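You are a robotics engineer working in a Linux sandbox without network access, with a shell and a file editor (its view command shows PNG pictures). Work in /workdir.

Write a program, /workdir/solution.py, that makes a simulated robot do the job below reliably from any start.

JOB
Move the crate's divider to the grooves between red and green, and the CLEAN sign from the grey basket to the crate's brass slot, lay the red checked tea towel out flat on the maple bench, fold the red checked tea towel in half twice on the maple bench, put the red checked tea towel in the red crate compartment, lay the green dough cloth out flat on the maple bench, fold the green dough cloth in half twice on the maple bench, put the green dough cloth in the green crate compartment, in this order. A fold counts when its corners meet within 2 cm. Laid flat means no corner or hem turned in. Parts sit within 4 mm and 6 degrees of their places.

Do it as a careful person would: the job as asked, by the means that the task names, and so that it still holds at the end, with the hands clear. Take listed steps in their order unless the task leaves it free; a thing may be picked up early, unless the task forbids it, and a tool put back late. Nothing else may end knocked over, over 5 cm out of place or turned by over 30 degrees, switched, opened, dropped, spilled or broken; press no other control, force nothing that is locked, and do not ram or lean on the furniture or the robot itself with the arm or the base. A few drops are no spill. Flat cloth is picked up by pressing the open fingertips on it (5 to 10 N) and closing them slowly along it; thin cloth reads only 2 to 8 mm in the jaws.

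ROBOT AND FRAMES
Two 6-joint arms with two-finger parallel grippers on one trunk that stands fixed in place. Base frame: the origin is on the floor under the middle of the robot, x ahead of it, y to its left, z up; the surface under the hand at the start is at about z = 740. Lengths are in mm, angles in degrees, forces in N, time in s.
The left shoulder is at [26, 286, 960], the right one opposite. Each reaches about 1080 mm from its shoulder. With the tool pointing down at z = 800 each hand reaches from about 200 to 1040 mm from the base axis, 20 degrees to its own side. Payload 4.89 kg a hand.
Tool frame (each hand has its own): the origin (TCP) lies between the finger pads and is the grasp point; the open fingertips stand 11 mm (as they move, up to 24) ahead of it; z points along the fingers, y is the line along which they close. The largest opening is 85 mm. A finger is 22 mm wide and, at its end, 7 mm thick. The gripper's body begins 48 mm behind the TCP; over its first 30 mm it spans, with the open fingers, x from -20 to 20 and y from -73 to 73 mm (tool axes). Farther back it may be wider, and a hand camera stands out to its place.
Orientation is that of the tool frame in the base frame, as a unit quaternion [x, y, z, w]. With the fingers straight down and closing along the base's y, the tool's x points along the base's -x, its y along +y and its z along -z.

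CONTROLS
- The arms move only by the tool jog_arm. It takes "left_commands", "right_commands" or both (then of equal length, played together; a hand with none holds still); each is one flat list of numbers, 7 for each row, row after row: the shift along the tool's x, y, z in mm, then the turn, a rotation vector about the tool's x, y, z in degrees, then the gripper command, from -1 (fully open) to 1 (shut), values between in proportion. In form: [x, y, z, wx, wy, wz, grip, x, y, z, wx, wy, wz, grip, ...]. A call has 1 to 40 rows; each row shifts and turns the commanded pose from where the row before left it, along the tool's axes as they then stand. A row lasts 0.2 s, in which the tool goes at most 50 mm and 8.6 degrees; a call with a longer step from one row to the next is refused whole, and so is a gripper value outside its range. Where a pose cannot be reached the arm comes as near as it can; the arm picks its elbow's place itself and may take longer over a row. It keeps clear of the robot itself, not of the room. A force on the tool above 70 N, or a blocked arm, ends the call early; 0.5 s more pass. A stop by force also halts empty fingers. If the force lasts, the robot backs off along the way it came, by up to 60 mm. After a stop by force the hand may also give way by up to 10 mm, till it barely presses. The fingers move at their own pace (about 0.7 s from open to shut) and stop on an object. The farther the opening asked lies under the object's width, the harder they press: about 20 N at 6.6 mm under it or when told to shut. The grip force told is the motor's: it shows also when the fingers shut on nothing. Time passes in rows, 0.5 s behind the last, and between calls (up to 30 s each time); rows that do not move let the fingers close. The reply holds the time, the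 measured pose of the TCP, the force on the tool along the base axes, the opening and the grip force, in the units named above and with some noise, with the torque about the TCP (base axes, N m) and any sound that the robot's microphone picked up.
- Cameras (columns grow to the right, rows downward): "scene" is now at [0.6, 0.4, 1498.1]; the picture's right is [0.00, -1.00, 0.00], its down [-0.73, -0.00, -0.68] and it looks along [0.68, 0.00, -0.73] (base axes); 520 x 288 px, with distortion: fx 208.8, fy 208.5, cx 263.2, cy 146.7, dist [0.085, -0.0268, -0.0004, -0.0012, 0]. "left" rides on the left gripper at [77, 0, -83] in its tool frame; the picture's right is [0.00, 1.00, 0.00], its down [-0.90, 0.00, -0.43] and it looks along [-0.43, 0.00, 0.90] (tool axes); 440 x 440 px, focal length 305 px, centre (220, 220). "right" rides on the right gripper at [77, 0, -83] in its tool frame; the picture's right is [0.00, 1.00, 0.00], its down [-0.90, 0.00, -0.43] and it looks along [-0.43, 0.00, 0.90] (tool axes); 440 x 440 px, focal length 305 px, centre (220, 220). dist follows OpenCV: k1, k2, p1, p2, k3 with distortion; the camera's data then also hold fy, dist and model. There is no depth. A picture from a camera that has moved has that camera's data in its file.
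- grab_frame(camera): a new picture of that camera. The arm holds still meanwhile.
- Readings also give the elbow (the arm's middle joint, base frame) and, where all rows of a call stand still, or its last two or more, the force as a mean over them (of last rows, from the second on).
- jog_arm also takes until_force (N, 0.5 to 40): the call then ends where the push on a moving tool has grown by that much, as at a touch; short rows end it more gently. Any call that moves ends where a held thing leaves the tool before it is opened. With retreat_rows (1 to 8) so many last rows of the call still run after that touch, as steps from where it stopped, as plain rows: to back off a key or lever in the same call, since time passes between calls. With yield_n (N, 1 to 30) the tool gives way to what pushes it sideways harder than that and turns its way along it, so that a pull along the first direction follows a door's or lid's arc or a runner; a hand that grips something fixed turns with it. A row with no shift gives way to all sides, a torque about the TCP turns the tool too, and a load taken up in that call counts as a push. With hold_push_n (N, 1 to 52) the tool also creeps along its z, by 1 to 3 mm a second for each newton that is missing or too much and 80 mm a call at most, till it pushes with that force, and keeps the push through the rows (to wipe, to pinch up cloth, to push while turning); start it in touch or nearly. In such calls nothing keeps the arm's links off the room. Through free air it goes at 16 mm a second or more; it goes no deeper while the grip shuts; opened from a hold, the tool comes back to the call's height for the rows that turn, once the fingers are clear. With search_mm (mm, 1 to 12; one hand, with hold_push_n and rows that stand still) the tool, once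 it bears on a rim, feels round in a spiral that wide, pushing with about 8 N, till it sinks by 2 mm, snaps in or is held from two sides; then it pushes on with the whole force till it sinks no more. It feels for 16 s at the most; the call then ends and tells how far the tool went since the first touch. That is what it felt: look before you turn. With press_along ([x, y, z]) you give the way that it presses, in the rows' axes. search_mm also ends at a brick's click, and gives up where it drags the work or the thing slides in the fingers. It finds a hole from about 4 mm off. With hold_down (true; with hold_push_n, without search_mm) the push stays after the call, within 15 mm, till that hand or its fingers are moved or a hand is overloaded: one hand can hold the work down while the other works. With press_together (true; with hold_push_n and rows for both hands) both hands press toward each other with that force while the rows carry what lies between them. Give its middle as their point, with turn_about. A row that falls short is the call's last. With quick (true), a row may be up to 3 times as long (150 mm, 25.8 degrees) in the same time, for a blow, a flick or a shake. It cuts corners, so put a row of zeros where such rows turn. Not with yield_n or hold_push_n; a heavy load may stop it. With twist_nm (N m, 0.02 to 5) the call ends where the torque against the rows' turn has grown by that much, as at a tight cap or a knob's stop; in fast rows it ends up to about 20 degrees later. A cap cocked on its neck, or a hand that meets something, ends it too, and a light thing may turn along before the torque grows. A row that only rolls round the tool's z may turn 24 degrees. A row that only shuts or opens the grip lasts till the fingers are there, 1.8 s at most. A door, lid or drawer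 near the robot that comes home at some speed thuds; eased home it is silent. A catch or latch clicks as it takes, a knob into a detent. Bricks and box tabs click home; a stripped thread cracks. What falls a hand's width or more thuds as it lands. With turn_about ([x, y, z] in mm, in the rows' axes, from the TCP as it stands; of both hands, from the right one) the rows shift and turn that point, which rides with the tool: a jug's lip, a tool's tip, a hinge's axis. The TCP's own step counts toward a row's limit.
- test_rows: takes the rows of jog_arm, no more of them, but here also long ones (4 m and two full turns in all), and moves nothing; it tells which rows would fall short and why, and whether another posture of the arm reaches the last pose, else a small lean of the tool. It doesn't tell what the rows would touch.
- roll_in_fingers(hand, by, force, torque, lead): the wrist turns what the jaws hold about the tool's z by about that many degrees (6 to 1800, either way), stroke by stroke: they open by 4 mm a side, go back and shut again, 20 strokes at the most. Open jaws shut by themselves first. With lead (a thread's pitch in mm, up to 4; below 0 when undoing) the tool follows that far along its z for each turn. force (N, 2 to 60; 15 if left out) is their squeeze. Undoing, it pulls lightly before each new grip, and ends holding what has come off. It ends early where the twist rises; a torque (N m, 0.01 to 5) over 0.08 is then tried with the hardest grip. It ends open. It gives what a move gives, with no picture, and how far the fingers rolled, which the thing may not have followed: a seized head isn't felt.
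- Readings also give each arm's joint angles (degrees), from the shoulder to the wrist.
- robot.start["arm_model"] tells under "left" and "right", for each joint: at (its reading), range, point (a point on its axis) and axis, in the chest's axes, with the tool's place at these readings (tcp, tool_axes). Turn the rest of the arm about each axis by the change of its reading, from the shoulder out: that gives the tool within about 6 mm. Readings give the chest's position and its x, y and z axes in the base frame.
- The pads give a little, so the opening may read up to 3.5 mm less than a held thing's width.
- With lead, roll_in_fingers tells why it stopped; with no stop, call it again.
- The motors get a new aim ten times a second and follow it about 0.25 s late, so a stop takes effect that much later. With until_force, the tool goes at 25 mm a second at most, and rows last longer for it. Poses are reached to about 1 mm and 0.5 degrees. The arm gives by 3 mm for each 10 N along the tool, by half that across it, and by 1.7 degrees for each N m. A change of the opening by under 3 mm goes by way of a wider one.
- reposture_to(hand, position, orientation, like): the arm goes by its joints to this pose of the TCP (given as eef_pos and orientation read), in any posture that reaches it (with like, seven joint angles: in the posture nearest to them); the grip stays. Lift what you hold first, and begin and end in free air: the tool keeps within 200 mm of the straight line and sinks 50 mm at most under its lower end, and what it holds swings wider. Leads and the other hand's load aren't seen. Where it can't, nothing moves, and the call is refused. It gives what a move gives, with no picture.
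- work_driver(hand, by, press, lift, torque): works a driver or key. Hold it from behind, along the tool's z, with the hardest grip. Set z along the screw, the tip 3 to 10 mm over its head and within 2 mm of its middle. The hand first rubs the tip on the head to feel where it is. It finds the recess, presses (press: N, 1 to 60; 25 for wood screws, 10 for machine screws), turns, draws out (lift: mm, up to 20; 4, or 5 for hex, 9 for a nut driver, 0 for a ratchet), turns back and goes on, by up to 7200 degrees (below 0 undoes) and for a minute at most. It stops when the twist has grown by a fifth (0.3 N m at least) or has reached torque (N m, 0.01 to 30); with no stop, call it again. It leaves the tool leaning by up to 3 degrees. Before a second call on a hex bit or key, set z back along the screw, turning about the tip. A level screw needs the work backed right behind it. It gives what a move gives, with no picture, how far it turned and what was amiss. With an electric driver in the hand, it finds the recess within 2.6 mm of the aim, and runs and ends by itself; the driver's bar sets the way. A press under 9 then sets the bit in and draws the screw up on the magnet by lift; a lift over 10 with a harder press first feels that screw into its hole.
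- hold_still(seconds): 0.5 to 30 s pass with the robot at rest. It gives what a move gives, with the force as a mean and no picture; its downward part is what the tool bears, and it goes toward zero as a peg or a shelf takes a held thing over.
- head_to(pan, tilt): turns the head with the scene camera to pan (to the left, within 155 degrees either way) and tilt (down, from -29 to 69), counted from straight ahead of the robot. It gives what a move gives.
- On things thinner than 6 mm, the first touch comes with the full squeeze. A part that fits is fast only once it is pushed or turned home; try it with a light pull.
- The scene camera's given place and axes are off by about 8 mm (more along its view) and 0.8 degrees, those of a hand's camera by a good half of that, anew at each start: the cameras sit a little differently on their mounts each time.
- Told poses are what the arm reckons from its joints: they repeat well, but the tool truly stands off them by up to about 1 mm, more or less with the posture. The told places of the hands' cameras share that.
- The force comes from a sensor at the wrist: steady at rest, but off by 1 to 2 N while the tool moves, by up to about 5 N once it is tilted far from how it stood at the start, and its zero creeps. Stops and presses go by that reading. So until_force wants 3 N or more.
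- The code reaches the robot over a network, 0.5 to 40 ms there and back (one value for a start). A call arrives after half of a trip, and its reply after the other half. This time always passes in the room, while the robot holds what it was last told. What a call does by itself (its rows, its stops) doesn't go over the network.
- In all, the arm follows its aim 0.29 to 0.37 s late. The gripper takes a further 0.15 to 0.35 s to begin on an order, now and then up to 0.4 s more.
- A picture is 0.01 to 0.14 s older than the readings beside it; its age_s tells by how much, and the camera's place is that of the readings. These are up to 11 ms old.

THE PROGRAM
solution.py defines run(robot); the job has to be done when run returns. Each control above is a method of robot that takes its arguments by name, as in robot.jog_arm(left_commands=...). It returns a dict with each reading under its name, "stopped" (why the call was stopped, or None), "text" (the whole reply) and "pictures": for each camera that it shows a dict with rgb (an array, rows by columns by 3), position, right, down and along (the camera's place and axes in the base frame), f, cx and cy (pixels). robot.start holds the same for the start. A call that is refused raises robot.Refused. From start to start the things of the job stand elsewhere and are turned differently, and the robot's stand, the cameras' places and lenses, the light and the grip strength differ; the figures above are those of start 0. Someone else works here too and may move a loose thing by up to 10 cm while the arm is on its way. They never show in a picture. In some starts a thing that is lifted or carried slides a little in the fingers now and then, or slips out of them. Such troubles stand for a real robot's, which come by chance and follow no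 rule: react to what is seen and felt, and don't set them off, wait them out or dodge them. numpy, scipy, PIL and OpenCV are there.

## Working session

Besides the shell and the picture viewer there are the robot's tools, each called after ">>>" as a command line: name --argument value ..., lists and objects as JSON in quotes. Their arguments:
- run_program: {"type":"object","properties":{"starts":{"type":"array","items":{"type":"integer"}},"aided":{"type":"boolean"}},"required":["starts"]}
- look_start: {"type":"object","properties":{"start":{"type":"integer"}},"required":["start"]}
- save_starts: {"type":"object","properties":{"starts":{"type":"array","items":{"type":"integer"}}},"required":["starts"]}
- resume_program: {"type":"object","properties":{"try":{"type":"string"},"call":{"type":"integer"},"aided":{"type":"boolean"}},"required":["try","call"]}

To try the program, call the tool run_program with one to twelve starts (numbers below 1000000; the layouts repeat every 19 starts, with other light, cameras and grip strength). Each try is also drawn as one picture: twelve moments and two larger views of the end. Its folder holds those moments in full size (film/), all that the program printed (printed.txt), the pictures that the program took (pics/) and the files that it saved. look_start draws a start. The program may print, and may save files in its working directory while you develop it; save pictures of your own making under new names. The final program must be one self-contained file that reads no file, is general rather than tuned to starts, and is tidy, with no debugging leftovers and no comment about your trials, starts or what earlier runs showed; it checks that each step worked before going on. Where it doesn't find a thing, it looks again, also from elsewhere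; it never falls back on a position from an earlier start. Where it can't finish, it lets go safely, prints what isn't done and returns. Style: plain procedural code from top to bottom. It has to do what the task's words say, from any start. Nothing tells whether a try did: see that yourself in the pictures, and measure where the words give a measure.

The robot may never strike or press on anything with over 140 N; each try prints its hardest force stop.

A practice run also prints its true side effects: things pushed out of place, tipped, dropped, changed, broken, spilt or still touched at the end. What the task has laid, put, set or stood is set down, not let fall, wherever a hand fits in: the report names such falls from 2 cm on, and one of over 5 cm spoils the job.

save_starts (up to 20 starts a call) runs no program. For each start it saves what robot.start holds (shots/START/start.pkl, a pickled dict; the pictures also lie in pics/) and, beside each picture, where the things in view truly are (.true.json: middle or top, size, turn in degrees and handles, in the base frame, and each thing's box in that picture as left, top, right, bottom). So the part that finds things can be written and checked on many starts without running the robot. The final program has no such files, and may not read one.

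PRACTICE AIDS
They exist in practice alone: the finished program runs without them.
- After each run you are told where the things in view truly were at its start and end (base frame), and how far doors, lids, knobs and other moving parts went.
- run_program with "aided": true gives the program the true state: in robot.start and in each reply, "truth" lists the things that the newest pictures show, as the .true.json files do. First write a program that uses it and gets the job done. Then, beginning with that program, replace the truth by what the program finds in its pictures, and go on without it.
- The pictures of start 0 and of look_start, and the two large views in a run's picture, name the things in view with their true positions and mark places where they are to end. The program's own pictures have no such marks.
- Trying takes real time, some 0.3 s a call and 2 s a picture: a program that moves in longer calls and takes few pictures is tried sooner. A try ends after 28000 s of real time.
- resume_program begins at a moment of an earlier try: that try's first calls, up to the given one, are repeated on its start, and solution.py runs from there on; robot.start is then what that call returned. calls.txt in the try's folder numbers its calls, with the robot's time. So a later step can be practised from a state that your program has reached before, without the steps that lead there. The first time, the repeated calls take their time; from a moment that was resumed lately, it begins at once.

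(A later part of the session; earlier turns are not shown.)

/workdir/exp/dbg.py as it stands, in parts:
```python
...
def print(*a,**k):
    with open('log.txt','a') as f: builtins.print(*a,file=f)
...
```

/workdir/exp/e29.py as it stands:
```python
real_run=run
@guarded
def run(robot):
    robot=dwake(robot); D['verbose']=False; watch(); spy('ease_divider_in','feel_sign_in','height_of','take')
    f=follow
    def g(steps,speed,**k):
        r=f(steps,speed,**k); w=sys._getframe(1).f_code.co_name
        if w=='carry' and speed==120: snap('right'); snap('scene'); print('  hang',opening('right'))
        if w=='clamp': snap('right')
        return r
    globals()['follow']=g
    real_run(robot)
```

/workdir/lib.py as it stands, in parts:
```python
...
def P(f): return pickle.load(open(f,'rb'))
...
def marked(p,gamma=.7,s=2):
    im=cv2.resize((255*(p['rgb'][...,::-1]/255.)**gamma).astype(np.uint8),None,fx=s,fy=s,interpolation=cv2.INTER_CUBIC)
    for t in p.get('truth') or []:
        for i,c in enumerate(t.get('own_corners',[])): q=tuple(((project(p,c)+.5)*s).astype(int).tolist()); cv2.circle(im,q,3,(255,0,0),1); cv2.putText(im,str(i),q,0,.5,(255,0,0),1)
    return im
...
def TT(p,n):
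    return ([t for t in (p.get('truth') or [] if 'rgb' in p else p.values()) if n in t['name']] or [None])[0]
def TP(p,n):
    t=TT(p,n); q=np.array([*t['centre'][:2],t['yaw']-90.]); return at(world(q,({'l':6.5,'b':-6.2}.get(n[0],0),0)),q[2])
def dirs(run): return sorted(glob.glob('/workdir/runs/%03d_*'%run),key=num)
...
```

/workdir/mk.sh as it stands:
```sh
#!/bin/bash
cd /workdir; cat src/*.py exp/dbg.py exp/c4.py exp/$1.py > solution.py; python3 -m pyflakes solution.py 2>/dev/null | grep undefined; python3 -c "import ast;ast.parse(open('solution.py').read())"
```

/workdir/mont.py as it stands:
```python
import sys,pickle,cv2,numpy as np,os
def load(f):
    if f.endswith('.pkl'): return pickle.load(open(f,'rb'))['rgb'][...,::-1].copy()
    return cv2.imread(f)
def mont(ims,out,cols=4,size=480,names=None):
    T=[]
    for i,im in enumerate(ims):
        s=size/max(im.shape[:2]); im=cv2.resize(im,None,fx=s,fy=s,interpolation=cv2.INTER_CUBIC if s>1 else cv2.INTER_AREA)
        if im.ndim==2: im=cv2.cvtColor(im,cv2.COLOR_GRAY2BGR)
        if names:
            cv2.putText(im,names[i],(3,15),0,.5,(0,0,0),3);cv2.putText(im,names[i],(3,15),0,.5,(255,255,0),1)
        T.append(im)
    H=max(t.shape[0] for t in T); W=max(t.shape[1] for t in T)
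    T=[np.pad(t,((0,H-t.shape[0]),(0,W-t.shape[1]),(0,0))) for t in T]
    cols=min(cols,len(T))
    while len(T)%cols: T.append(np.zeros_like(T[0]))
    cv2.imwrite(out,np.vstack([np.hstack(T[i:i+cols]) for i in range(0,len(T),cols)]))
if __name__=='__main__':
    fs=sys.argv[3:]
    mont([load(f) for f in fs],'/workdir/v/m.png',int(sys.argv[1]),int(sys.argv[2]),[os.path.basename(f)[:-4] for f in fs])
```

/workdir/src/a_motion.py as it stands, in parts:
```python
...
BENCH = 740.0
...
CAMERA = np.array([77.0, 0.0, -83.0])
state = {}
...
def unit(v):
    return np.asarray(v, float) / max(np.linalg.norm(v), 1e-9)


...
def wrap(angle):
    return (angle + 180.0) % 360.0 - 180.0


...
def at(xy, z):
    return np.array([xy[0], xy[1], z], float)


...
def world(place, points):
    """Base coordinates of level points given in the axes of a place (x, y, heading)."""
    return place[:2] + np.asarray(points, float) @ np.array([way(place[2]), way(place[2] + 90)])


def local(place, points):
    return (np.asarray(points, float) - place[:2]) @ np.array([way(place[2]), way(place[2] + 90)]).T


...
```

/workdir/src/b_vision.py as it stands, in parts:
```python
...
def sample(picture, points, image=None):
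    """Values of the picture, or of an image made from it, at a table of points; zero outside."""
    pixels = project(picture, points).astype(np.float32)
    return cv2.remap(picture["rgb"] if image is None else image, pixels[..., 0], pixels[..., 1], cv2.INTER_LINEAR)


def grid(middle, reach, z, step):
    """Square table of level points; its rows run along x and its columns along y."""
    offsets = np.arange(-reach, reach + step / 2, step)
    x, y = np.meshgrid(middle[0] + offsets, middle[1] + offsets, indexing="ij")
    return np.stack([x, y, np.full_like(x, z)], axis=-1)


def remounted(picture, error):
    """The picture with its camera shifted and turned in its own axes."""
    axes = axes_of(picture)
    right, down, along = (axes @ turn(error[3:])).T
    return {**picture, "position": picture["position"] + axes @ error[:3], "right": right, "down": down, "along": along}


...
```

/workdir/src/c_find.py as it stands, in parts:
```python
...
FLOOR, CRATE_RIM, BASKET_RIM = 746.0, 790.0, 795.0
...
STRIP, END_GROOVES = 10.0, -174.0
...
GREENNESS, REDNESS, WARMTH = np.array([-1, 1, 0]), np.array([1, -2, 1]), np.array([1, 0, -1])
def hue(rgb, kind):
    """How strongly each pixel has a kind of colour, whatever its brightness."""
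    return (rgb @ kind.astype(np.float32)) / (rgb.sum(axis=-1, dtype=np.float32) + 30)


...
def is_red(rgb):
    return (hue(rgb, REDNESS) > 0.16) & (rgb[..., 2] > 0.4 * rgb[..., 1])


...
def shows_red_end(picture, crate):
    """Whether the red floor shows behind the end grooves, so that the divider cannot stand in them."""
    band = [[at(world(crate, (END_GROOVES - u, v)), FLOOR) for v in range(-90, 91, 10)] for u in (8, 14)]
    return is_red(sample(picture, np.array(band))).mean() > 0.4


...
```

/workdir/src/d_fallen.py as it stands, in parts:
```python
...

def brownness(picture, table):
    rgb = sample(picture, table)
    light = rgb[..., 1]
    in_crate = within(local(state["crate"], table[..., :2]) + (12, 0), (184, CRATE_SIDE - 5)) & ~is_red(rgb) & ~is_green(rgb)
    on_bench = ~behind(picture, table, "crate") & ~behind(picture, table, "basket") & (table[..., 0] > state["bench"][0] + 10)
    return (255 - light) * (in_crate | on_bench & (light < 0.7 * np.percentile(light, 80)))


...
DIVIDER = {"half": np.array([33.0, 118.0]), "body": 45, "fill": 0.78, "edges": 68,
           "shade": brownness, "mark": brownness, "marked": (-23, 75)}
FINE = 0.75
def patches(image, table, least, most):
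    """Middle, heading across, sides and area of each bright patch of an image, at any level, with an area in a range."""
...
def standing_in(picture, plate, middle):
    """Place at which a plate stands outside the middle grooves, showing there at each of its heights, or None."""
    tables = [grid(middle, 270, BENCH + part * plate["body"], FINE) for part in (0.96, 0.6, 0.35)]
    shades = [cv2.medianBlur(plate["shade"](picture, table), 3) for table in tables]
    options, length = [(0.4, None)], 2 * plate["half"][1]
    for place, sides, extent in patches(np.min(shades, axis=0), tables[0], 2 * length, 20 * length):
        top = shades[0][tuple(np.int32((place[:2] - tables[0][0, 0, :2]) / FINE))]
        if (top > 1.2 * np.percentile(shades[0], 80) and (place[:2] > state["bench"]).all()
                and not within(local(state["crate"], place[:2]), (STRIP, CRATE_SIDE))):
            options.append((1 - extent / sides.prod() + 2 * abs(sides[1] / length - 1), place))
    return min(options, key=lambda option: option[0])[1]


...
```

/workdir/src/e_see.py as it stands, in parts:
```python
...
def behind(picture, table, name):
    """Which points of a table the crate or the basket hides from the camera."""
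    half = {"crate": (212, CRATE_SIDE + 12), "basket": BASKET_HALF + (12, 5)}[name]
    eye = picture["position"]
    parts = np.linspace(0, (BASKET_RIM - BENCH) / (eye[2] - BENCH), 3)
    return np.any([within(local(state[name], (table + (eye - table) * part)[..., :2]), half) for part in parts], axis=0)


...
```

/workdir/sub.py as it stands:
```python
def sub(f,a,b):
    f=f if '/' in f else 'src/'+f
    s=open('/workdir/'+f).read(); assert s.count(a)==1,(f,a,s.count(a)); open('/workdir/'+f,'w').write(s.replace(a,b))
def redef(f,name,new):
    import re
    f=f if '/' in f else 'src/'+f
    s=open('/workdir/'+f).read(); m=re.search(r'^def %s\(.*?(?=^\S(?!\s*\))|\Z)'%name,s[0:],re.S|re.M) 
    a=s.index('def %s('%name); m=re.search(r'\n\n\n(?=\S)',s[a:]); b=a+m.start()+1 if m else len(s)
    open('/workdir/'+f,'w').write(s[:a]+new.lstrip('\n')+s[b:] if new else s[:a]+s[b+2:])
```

```bash
cd /workdir && cat fp.py lib.py sub.py; ls runs | tail -30
```

```text
exec(open('/workdir/lib.py').read())
import random,time
fs=[f for d in dirs(52) for f in sorted(glob.glob(d+'/p*right.pkl')) if int(f[-13:-10])<160]
from collections import Counter
cnt=Counter(); t0=time.time(); shown=Counter()
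for f in fs:
    p=P(f)
    if 'look' not in p['who'] or 'basket' not in p['state']: continue
    state.update(p['state']); p=remounted(p,state['mounts']['right'])
    q,R=p['poses']['right']; d=R@unit([-0.29,0,.96]); c=q+R@CAMERA; m=(c+d*(740-c[2])/d[2])[:2]
    for n,pl in(('sign',SIGN),('divider',DIVIDER)):
        t=TT(p,n)
        for fi in (lying_in,standing_in):
            r=fi(p,pl,m); kind=fi.__name__[:5]
            there=t is not None and (t.get('tilt',0)>45)==(fi is lying_in) and within(project(p,t['centre'])-(220,170),(190,150)).all()
            ok=r is not None and t is not None and gap(r[:2],t['centre'][:2])<12
            k=(n,kind,'hit' if ok else 'false' if r is not None else 'miss' if there else 'none'); cnt[k]+=1
            key=k+(num(f),)
            if k[2]!='none' and k!=('divider','stand','miss') and shown[key]<1 and (k[2]!='hit' or n=='sign'): shown[key]+=1; print(*k,f[14:-10],r is not None and r.round(),t and (t['centre'],t['yaw']))
print([(' '.join(k),v) for k,v in sorted(cnt.items())])
import glob,pickle,sys,json,os
for f in sorted(glob.glob('/workdir/src/*.py')): exec(compile(open(f).read(),f,'exec'))
from mont import mont
np.set_printoptions(precision=1,suppress=True,linewidth=200)
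def P(f): return pickle.load(open(f,'rb'))
def ortho(p,mid,reach,z=745,step=.5,lines=50):
    G=grid(mid,reach,z,step); im=sample(p,G)[::-1,::-1,::-1].copy()
    def px(q): return (int((mid[1]+reach-q[1])/step),int((mid[0]+reach-q[0])/step))
    if lines:
      for v in range(-1000,1300,lines):
        if abs(v-mid[0])<reach: y=px((v,0))[1]; cv2.line(im,(0,y),(9999,y),(255,255,0),1); cv2.putText(im,str(v),(2,y-2),0,.45,(0,0,0),1)
        if abs(v-mid[1])<reach: x=px((0,v))[0]; cv2.line(im,(x,0),(x,9999),(255,255,0),1); cv2.putText(im,str(v),(x+2,32),0,.45,(0,0,0),1)
    for t in p.get('truth') or []:
        for i,c in enumerate(t.get('own_corners',[])): cv2.circle(im,px(c),4,(255,0,0),2); cv2.putText(im,str(i),px(c),0,.6,(255,0,0),2)
    return im,px
def marked(p,gamma=.7,s=2):
    im=cv2.resize((255*(p['rgb'][...,::-1]/255.)**gamma).astype(np.uint8),None,fx=s,fy=s,interpolation=cv2.INTER_CUBIC)
    for t in p.get('truth') or []:
        for i,c in enumerate(t.get('own_corners',[])): q=tuple(((project(p,c)+.5)*s).astype(int).tolist()); cv2.circle(im,q,3,(255,0,0),1); cv2.putText(im,str(i),q,0,.5,(255,0,0),1)
    return im
def layout(s):
    d={}
    for f in glob.glob('/workdir/shots/%d/pics/*.true.json'%(s%19)):
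        for t in json.load(open(f))['things']: d[t['name']]=t
    return d
def TT(p,n):
    return ([t for t in (p.get('truth') or [] if 'rgb' in p else p.values()) if n in t['name']] or [None])[0]
def TP(p,n):
    t=TT(p,n); q=np.array([*t['centre'][:2],t['yaw']-90.]); return at(world(q,({'l':6.5,'b':-6.2}.get(n[0],0),0)),q[2])
def dirs(run): return sorted(glob.glob('/workdir/runs/%03d_*'%run),key=num)
def num(d): return int(d.split('start')[1].split('/')[0])
def sub(f,a,b):
    f=f if '/' in f else 'src/'+f
    s=open('/workdir/'+f).read(); assert s.count(a)==1,(f,a,s.count(a)); open('/workdir/'+f,'w').write(s.replace(a,b))
def redef(f,name,new):
    import re
    f=f if '/' in f else 'src/'+f
    s=open('/workdir/'+f).read(); m=re.search(r'^def %s\(.*?(?=^\S(?!\s*\))|\Z)'%name,s[0:],re.S|re.M) 
    a=s.index('def %s('%name); m=re.search(r'\n\n\n(?=\S)',s[a:]); b=a+m.start()+1 if m else len(s)
    open('/workdir/'+f,'w').write(s[:a]+new.lstrip('\n')+s[b:] if new else s[:a]+s[b+2:])
050_start65
050_start66
050_start69
050_start75
051_start41
051_start42
051_start47
051_start48
051_start49
051_start50
051_start51
051_start52
051_start55
051_start63
052_start64
052_start67
052_start68
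052_start70
052_start71
052_start72
052_start73
052_start74
053_start77
053_start78
053_start79
053_start80
053_start81
053_start82
053_start83
053_start84
```

```bash
cd /workdir && python3 - <<'E'
from sub import *
redef('d_fallen.py','brownness','''
def brownness(picture, table):
    red = hue(cv2.GaussianBlur(sample(picture, table), (0, 0), 1.5), REDNESS)
    free = ~behind(picture, table, "basket") & (table[..., :2] > state["bench"] + 10).all(axis=-1)
    return np.uint8(np.interp(red, (-0.02, 0.06, 0.11, 0.2), (0, 240, 240, 0)) * free)
''')
sub('c_find.py','return is_red(sample(picture, np.array(band))).mean() > 0.4','return (hue(sample(picture, np.array(band)), REDNESS) > 0.16).mean() > 0.4')
sub('exp/e29.py',"'height_of'","'is_seated','find_plate'")
E
cat > fd.py <<'E'
exec(open('/workdir/lib.py').read())
from collections import Counter
cnt=Counter(); vals={True:[],False:[]}
for run in map(int,sys.argv[1:]):
  for d in dirs(run):
    for f in sorted(glob.glob(d+'/p*right.pkl')):
      p=P(f)
      if 'look' not in p['who'] or 'basket' not in p['state']: continue
      t=TT(p,'divider')
      if t is None or TT(p,'linen') is None: continue
      state.update(p['state']); p=remounted(p,state['mounts']['right']); k=TP(p,'linen')
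      if 'find' in p['who'] and not state['filled']:
        band=[[at(world(k,(END_GROOVES-u,v)),FLOOR) for v in range(-90,91,10)] for u in (8,14)]
        vals[bool(abs(local(k,t['centre'][:2])[0]+174)<4)].append(np.percentile(hue(sample(p,np.array(band)),REDNESS),60))
      if 'find_plate' in p['who']:
        q,R=p['poses']['right']; dd=R@unit([-0.29,0,.96]); c=q+R@CAMERA; m=(c+dd*(740-c[2])/dd[2])[:2]
        out=[]
        for fi in (lying_in,standing_in):
          r=fi(p,DIVIDER,m); out.append(r is not None and (r-at(t['centre'],t['yaw'])).round().tolist())
        print(f[14:-10],local(k,t['centre'][:2]).round(),round(wrap(t['yaw']-k[2])),t.get('tilt'),*out)
np.set_printoptions(precision=2)
for a in vals: print(a,len(vals[a]),np.sort(vals[a])[[0,1,2,-3,-2,-1]] if len(vals[a])>3 else vals[a])
E
python3 fd.py 53 51 | cut -c1-130 | head -70
```

```text
053_start78/p046 [-112.    2.] 78 0 False [3.0, -1.0, 270.0]
053_start78/p048 [-112.    2.] 78 0 False False
053_start78/p050 [-112.    2.] 78 0 False False
053_start78/p052 [-112.    2.] 78 0 False False
053_start78/p061 [-112.    2.] 78 0 False [3.0, -1.0, 270.0]
053_start78/p063 [-112.    2.] 78 0 False False
053_start78/p065 [-112.    2.] 78 0 False False
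053_start78/p067 [-112.    2.] 78 0 False False
053_start78/p076 [-112.    2.] 78 0 False [3.0, -1.0, 270.0]
053_start78/p078 [-112.    2.] 78 0 False False
053_start78/p080 [-112.    2.] 78 0 False False
053_start78/p082 [-112.    2.] 78 0 False False
053_start79/p046 [-120.   -1.] 78 0 False False
053_start79/p048 [-120.   -1.] 78 0 False False
053_start79/p050 [-120.   -1.] 78 0 False False
053_start79/p059 [-120.   -1.] 78 0 False False
053_start79/p061 [-120.   -1.] 78 0 False False
053_start79/p063 [-120.   -1.] 78 0 False False
053_start79/p072 [-120.   -1.] 78 0 False False
053_start79/p074 [-120.   -1.] 78 0 False False
053_start79/p076 [-120.   -1.] 78 0 False False
053_start80/p046 [-112.   -2.] 79 0 False [5.0, 0.0, 270.0]
053_start80/p048 [-112.   -2.] 79 0 False False
053_start80/p050 [-112.   -2.] 79 0 False False
053_start80/p059 [-112.   -2.] 79 0 False [4.0, -1.0, 270.0]
053_start80/p061 [-112.   -2.] 79 0 False False
053_start80/p063 [-112.   -2.] 79 0 False False
053_start80/p065 [-112.   -2.] 79 0 False False
053_start80/p074 [-112.   -2.] 79 0 False [4.0, 1.0, 270.0]
053_start80/p076 [-112.   -2.] 79 0 False False
053_start80/p078 [-112.   -2.] 79 0 False False
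053_start80/p080 [-112.   -2.] 79 0 False False
053_start81/p046 [-89.   2.] 103 90 [0.0, 2.0, -90.0] False
053_start81/p048 [-89.   2.] 103 90 [0.0, 1.0, -90.0] False
053_start81/p060 [-72. 279.] 122 90 [1.0, 1.0, -90.0] False
053_start81/p062 [-72. 279.] 122 90 [1.0, 1.0, -89.0] False
053_start81/p070 [-91. 264.] 121 90 [1.0, 0.0, -90.0] False
053_start81/p072 [-91. 264.] 121 90 [2.0, -0.0, -89.0] False
053_start81/p074 [-91. 264.] 121 90 False False
053_start81/p076 [-91. 264.] 121 90 False False
053_start81/p078 [-91. 264.] 121 90 [1.0, 0.0, -90.0] False
053_start81/p087 [-91. 264.] 121 90 False False
053_start81/p089 [-91. 264.] 121 90 False False
053_start81/p091 [-91. 264.] 121 90 [2.0, 0.0, -89.0] False
053_start81/p100 [-91. 264.] 121 90 False False
053_start81/p102 [-91. 264.] 121 90 False False
053_start81/p104 [-91. 264.] 121 90 [1.0, 0.0, -90.0] False
053_start82/p046 [-84.  -1.] 77 90 [1.0, 0.0, 270.0] False
053_start82/p048 [-84.  -1.] 77 90 [1.0, 0.0, 270.0] False
053_start82/p059 [-63. 274.] 120 90 [1.0, 1.0, -90.0] False
053_start82/p061 [-63. 274.] 120 90 False False
053_start82/p063 [-63. 274.] 120 90 False False
053_start82/p065 [-63. 274.] 120 90 False False
053_start82/p067 [-63. 274.] 120 90 [2.0, 1.0, -90.0] False
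053_start82/p076 [-63. 274.] 120 90 False False
053_start82/p078 [-63. 274.] 120 90 False False
053_start82/p080 [-63. 274.] 120 90 [1.0, 1.0, -90.0] False
053_start82/p089 [-63. 274.] 120 90 False False
053_start82/p091 [-63. 274.] 120 90 False False
053_start82/p093 [-63. 274.] 120 90 [1.0, 1.0, -90.0] False
053_start83/p046 [-91.  -2.] 100 71 [-1.0, 1.0, 90.0] False
053_start83/p048 [-91.  -2.] 100 71 [1.0, 0.0, 90.0] False
053_start83/p058 [-132.  278.] -50 90 [-0.0, 1.0, 90.0] False
053_start83/p060 [-132.  278.] -50 90 False False
053_start83/p062 [-132.  278.] -50 90 False False
053_start83/p064 [-132.  278.] -50 90 False False
053_start83/p066 [-132.  278.] -50 90 [-1.0, 1.0, 90.0] False
053_start83/p075 [-132.  278.] -50 90 False False
053_start83/p077 [-132.  278.] -50 90 False False
053_start83/p079 [-132.  278.] -50 90 [-0.0, 1.0, 90.0] False
```

```bash
cd /workdir && python3 fd.py 53 51 | tail -2; cat > t.py <<'E'
exec(open('/workdir/lib.py').read())
ims=[]
for f in ['053_start78/p048','053_start79/p046','053_start82/p061','053_start83/p060']:
    p=P('runs/'+f+'_right.pkl'); state.update(p['state']); p=remounted(p,state['mounts']['right']); m=TT(p,'divider')['centre']
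    ims.append(marked(p,.7,1))
    tabs=[grid(m,180,BENCH+a*45,.82) for a in(.96,.6,.35)]
    sh=[brownness(p,t) for t in tabs]
    for s in (sh[0],np.min(sh,axis=0)): ims.append(cv2.resize(cv2.cvtColor(s[::-1,::-1].copy(),cv2.COLOR_GRAY2BGR),(440,440)))
cv2.imwrite('v/m.png',cv2.resize(np.hstack([np.vstack(ims[i:i+3]) for i in range(0,12,3)]),None,fx=.7,fy=.7))
E
python3 t.py
```

```text
True 40 [0.03 0.03 0.04 0.1  0.1  0.11]
False 37 [0.26 0.27 0.27 0.38 0.38 0.38]
```

View /workdir/v/m.png

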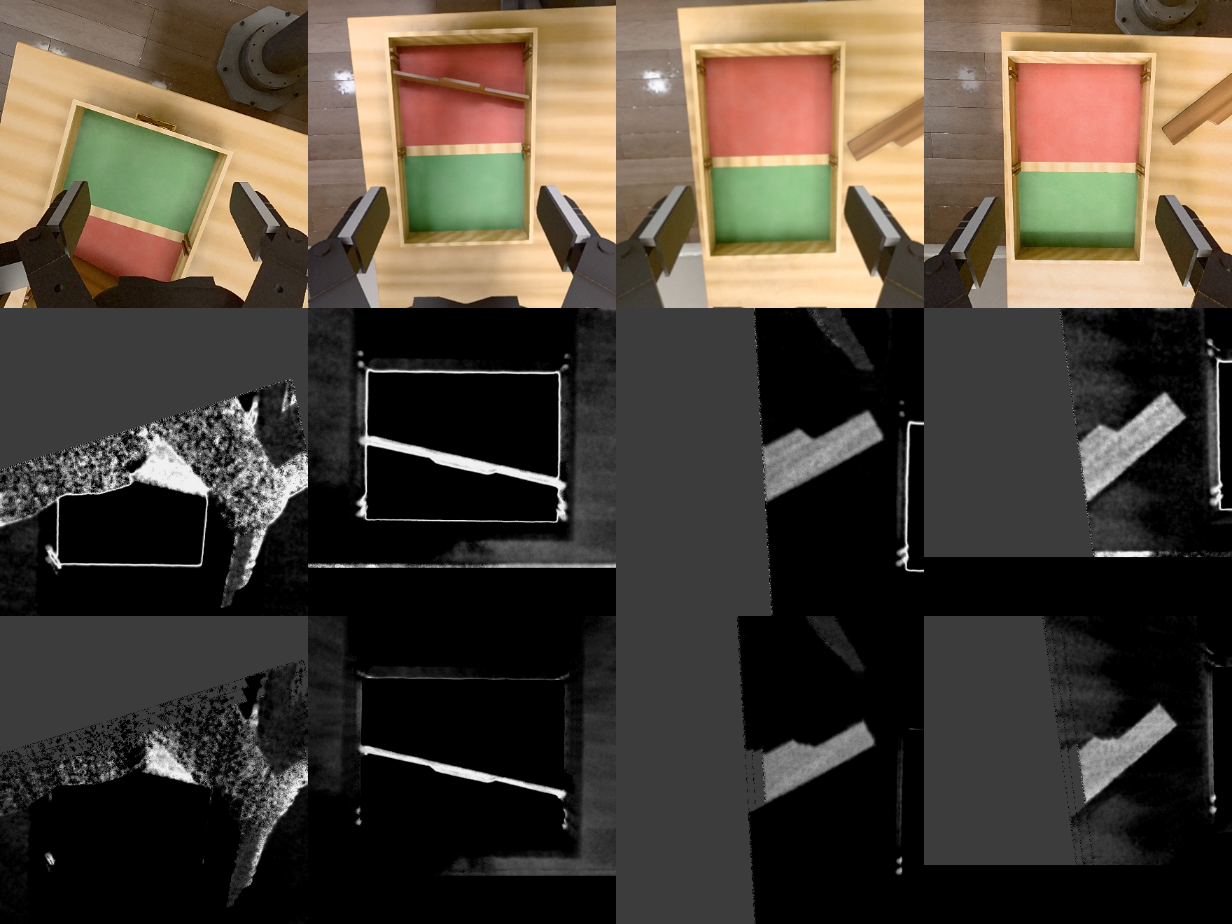

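```bash
cd /workdir && sed -i 's/REDNESS) > 0.16).mean() > 0.4/REDNESS) > 0.18).mean() > 0.4/' src/c_find.py && cat > t.py <<'E'
exec(open('/workdir/lib.py').read())
for f in ['053_start79/p046','053_start79/p048','053_start78/p046']:
    p=P('runs/'+f+'_right.pkl'); state.update(p['state']); p=remounted(p,state['mounts']['right']); m=TT(p,'divider')['centre']
    tables=[grid(m,270,BENCH+a*45,FINE) for a in(.96,.6,.35)]
    shades=[cv2.medianBlur(brownness(p,t),3) for t in tables]; print(f,m,state['bench'],np.percentile(shades[0],80))
    for place,sides,extent in list(patches(np.min(shades,axis=0),tables[0],2*236,30*236))[::5]: print(place,sides,round(extent/sides.prod(),2))
E
python3 t.py
```

```text
053_start79/p046 [474.0, -439.0, 779.0] [ 340.2 -650.9] 28.0
[ 586.8 -440.5  179.2] [ 14.4 249. ] 0.25
[ 471.6 -438.2  166.6] [ 15.9 252.6] 0.53
[ 678.8 -634.3   57.8] [23. 55.] 0.58
[ 471.5 -439.   167. ] [ 13.  249.9] 0.63
[ 362.6 -552.2  180. ] [ 24.8 148.5] 0.6
[ 679.5 -634.2   57.4] [21.5 52.5] 0.58
[ 471.3 -439.   167.1] [ 12.4 248.7] 0.62
[ 679.4 -634.3   56.8] [20.6 49.9] 0.58
[ 471.1 -439.3  167.2] [ 11.8 247.8] 0.63
[ 471.1 -439.2  167.2] [ 11.5 247.6] 0.62
[ 471.1 -439.3  167.2] [ 11.3 246.5] 0.6
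[ 470.8 -439.7  167.1] [ 10.8 245.4] 0.58
[ 470.7 -439.8  167.1] [ 10.5 244. ] 0.56
[ 470.5 -440.9  167.1] [ 10.1 241.4] 0.5
[ 479.7 -400.4  167. ] [  9.6 153.2] 0.44
053_start79/p048 [474.0, -439.0, 779.0] [ 340.2 -650.9] 60.0
[ 467.7 -427.2  167.2] [ 27.3 221.2] 0.43
[ 467.7 -426.9  167.2] [ 27.2 220.3] 0.43
[ 468.5 -422.7  166.9] [ 26.7 210.6] 0.44
[ 469.3 -418.9  167. ] [ 26.6 202.9] 0.44
[ 469.3 -419.2  167.1] [ 26.3 201.9] 0.41
[ 470.2 -418.3  166.7] [ 24.6 198.7] 0.36
[ 474.9 -419.2  166.8] [ 14.7 197.5] 0.35
053_start78/p046 [745.0, -446.0, 779.0] [ 380.9 -699.5] 37.0
[ 747.8 -447.5  166.6] [ 11.7 246.8] 0.69
[ 859.3 -638.1   49.3] [ 36.4 132.5] 0.57
[ 747.9 -447.5  166.7] [ 11.2 246.1] 0.69
[ 862.  -640.8   49.1] [ 35.  124.9] 0.43
[ 747.9 -447.5  166.7] [ 11. 245.] 0.69
[ 865.9 -657.    48.9] [14.7 87. ] 0.5
[ 747.9 -447.8  166.6] [ 10.8 244.3] 0.67
[ 860.9 -653.4   50.5] [12.2 74.7] 0.57
[ 748.  -447.6  166.6] [ 10.5 243.2] 0.66
[ 748.  -447.7  166.7] [ 10.3 242.3] 0.65
[ 748.  -447.6  166.6] [ 10. 241.] 0.62
[ 748.6 -445.1  166.6] [  9.7 234.1] 0.57
[ 737.4 -492.3  166.4] [  9.1 132.7] 0.46
```

```bash
cd /workdir && python3 - <<'E'
from sub import *
sub('d_fallen.py','options.append((1 - extent / sides.prod() + 2','options.append((plate["fill"] - extent / sides.prod() + 2')
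E
python3 fd.py 53 | grep -v "False False" | cut -c1-100 | awk 'NR%4==1'; python3 fp.py | tail -8 | cut -c1-260; ./mk.sh e29
```

```text
053_start78/p046 [-112.    2.] 78 0 False [3.0, -1.0, 270.0]
053_start78/p076 [-112.    2.] 78 0 False [3.0, -1.0, 270.0]
053_start79/p072 [-120.   -1.] 78 0 False [-3.0, -1.0, 90.0]
053_start80/p059 [-112.   -2.] 79 0 False [4.0, -1.0, 270.0]
053_start81/p046 [-89.   2.] 103 90 [0.0, 2.0, -90.0] False
053_start81/p070 [-91. 264.] 121 90 [1.0, 0.0, -90.0] False
053_start81/p104 [-91. 264.] 121 90 [1.0, 0.0, -90.0] False
053_start82/p067 [-63. 274.] 120 90 [2.0, 1.0, -90.0] False
053_start83/p048 [-91.  -2.] 100 71 [1.0, 0.0, 90.0] False
053_start83/p075 [-132.  278.] -50 90 False [-64.0, -277.0, 50.0]
053_start84/p048 [86.  2.] 100 74 [-0.0, 0.0, -90.0] False
053_start84/p077 [-102.  260.] 115 90 [0.0, -0.0, -90.0] False
053_start84/p111 [-102.  260.] 115 90 [0.0, 0.0, -89.0] False
divider stand false 052_start73/p056 [ 778. -454.  179.] ([581.0, -445.0, 779.0], -90.0)
sign lying miss 052_start74/p084 False ([749.0, -159.0, 742.0], -149.0)
sign lying hit 052_start74/p090 [ 748. -160.  121.] ([749.0, -159.0, 742.0], -149.0)
sign stand false 052_start74/p101 [ 444. -364.  180.] ([522.0, -159.0, 742.0], 119.0)
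sign stand hit 052_start74/p125 [ 606. -230.   66.] ([605.0, -228.0, 775.0], 156.0)
sign stand miss 052_start74/p133 False ([605.0, -228.0, 775.0], 156.0)
divider stand false 052_start74/p133 [ 439. -427.  179.] ([644.0, -432.0, 779.0], 89.0)
[('divider lying false', 6), ('divider lying hit', 6), ('divider lying none', 118), ('divider stand false', 4), ('divider stand hit', 18), ('divider stand miss', 47), ('divider stand none', 61), ('sign lying hit', 8), ('sign lying miss', 1), ('sign lying none'
```

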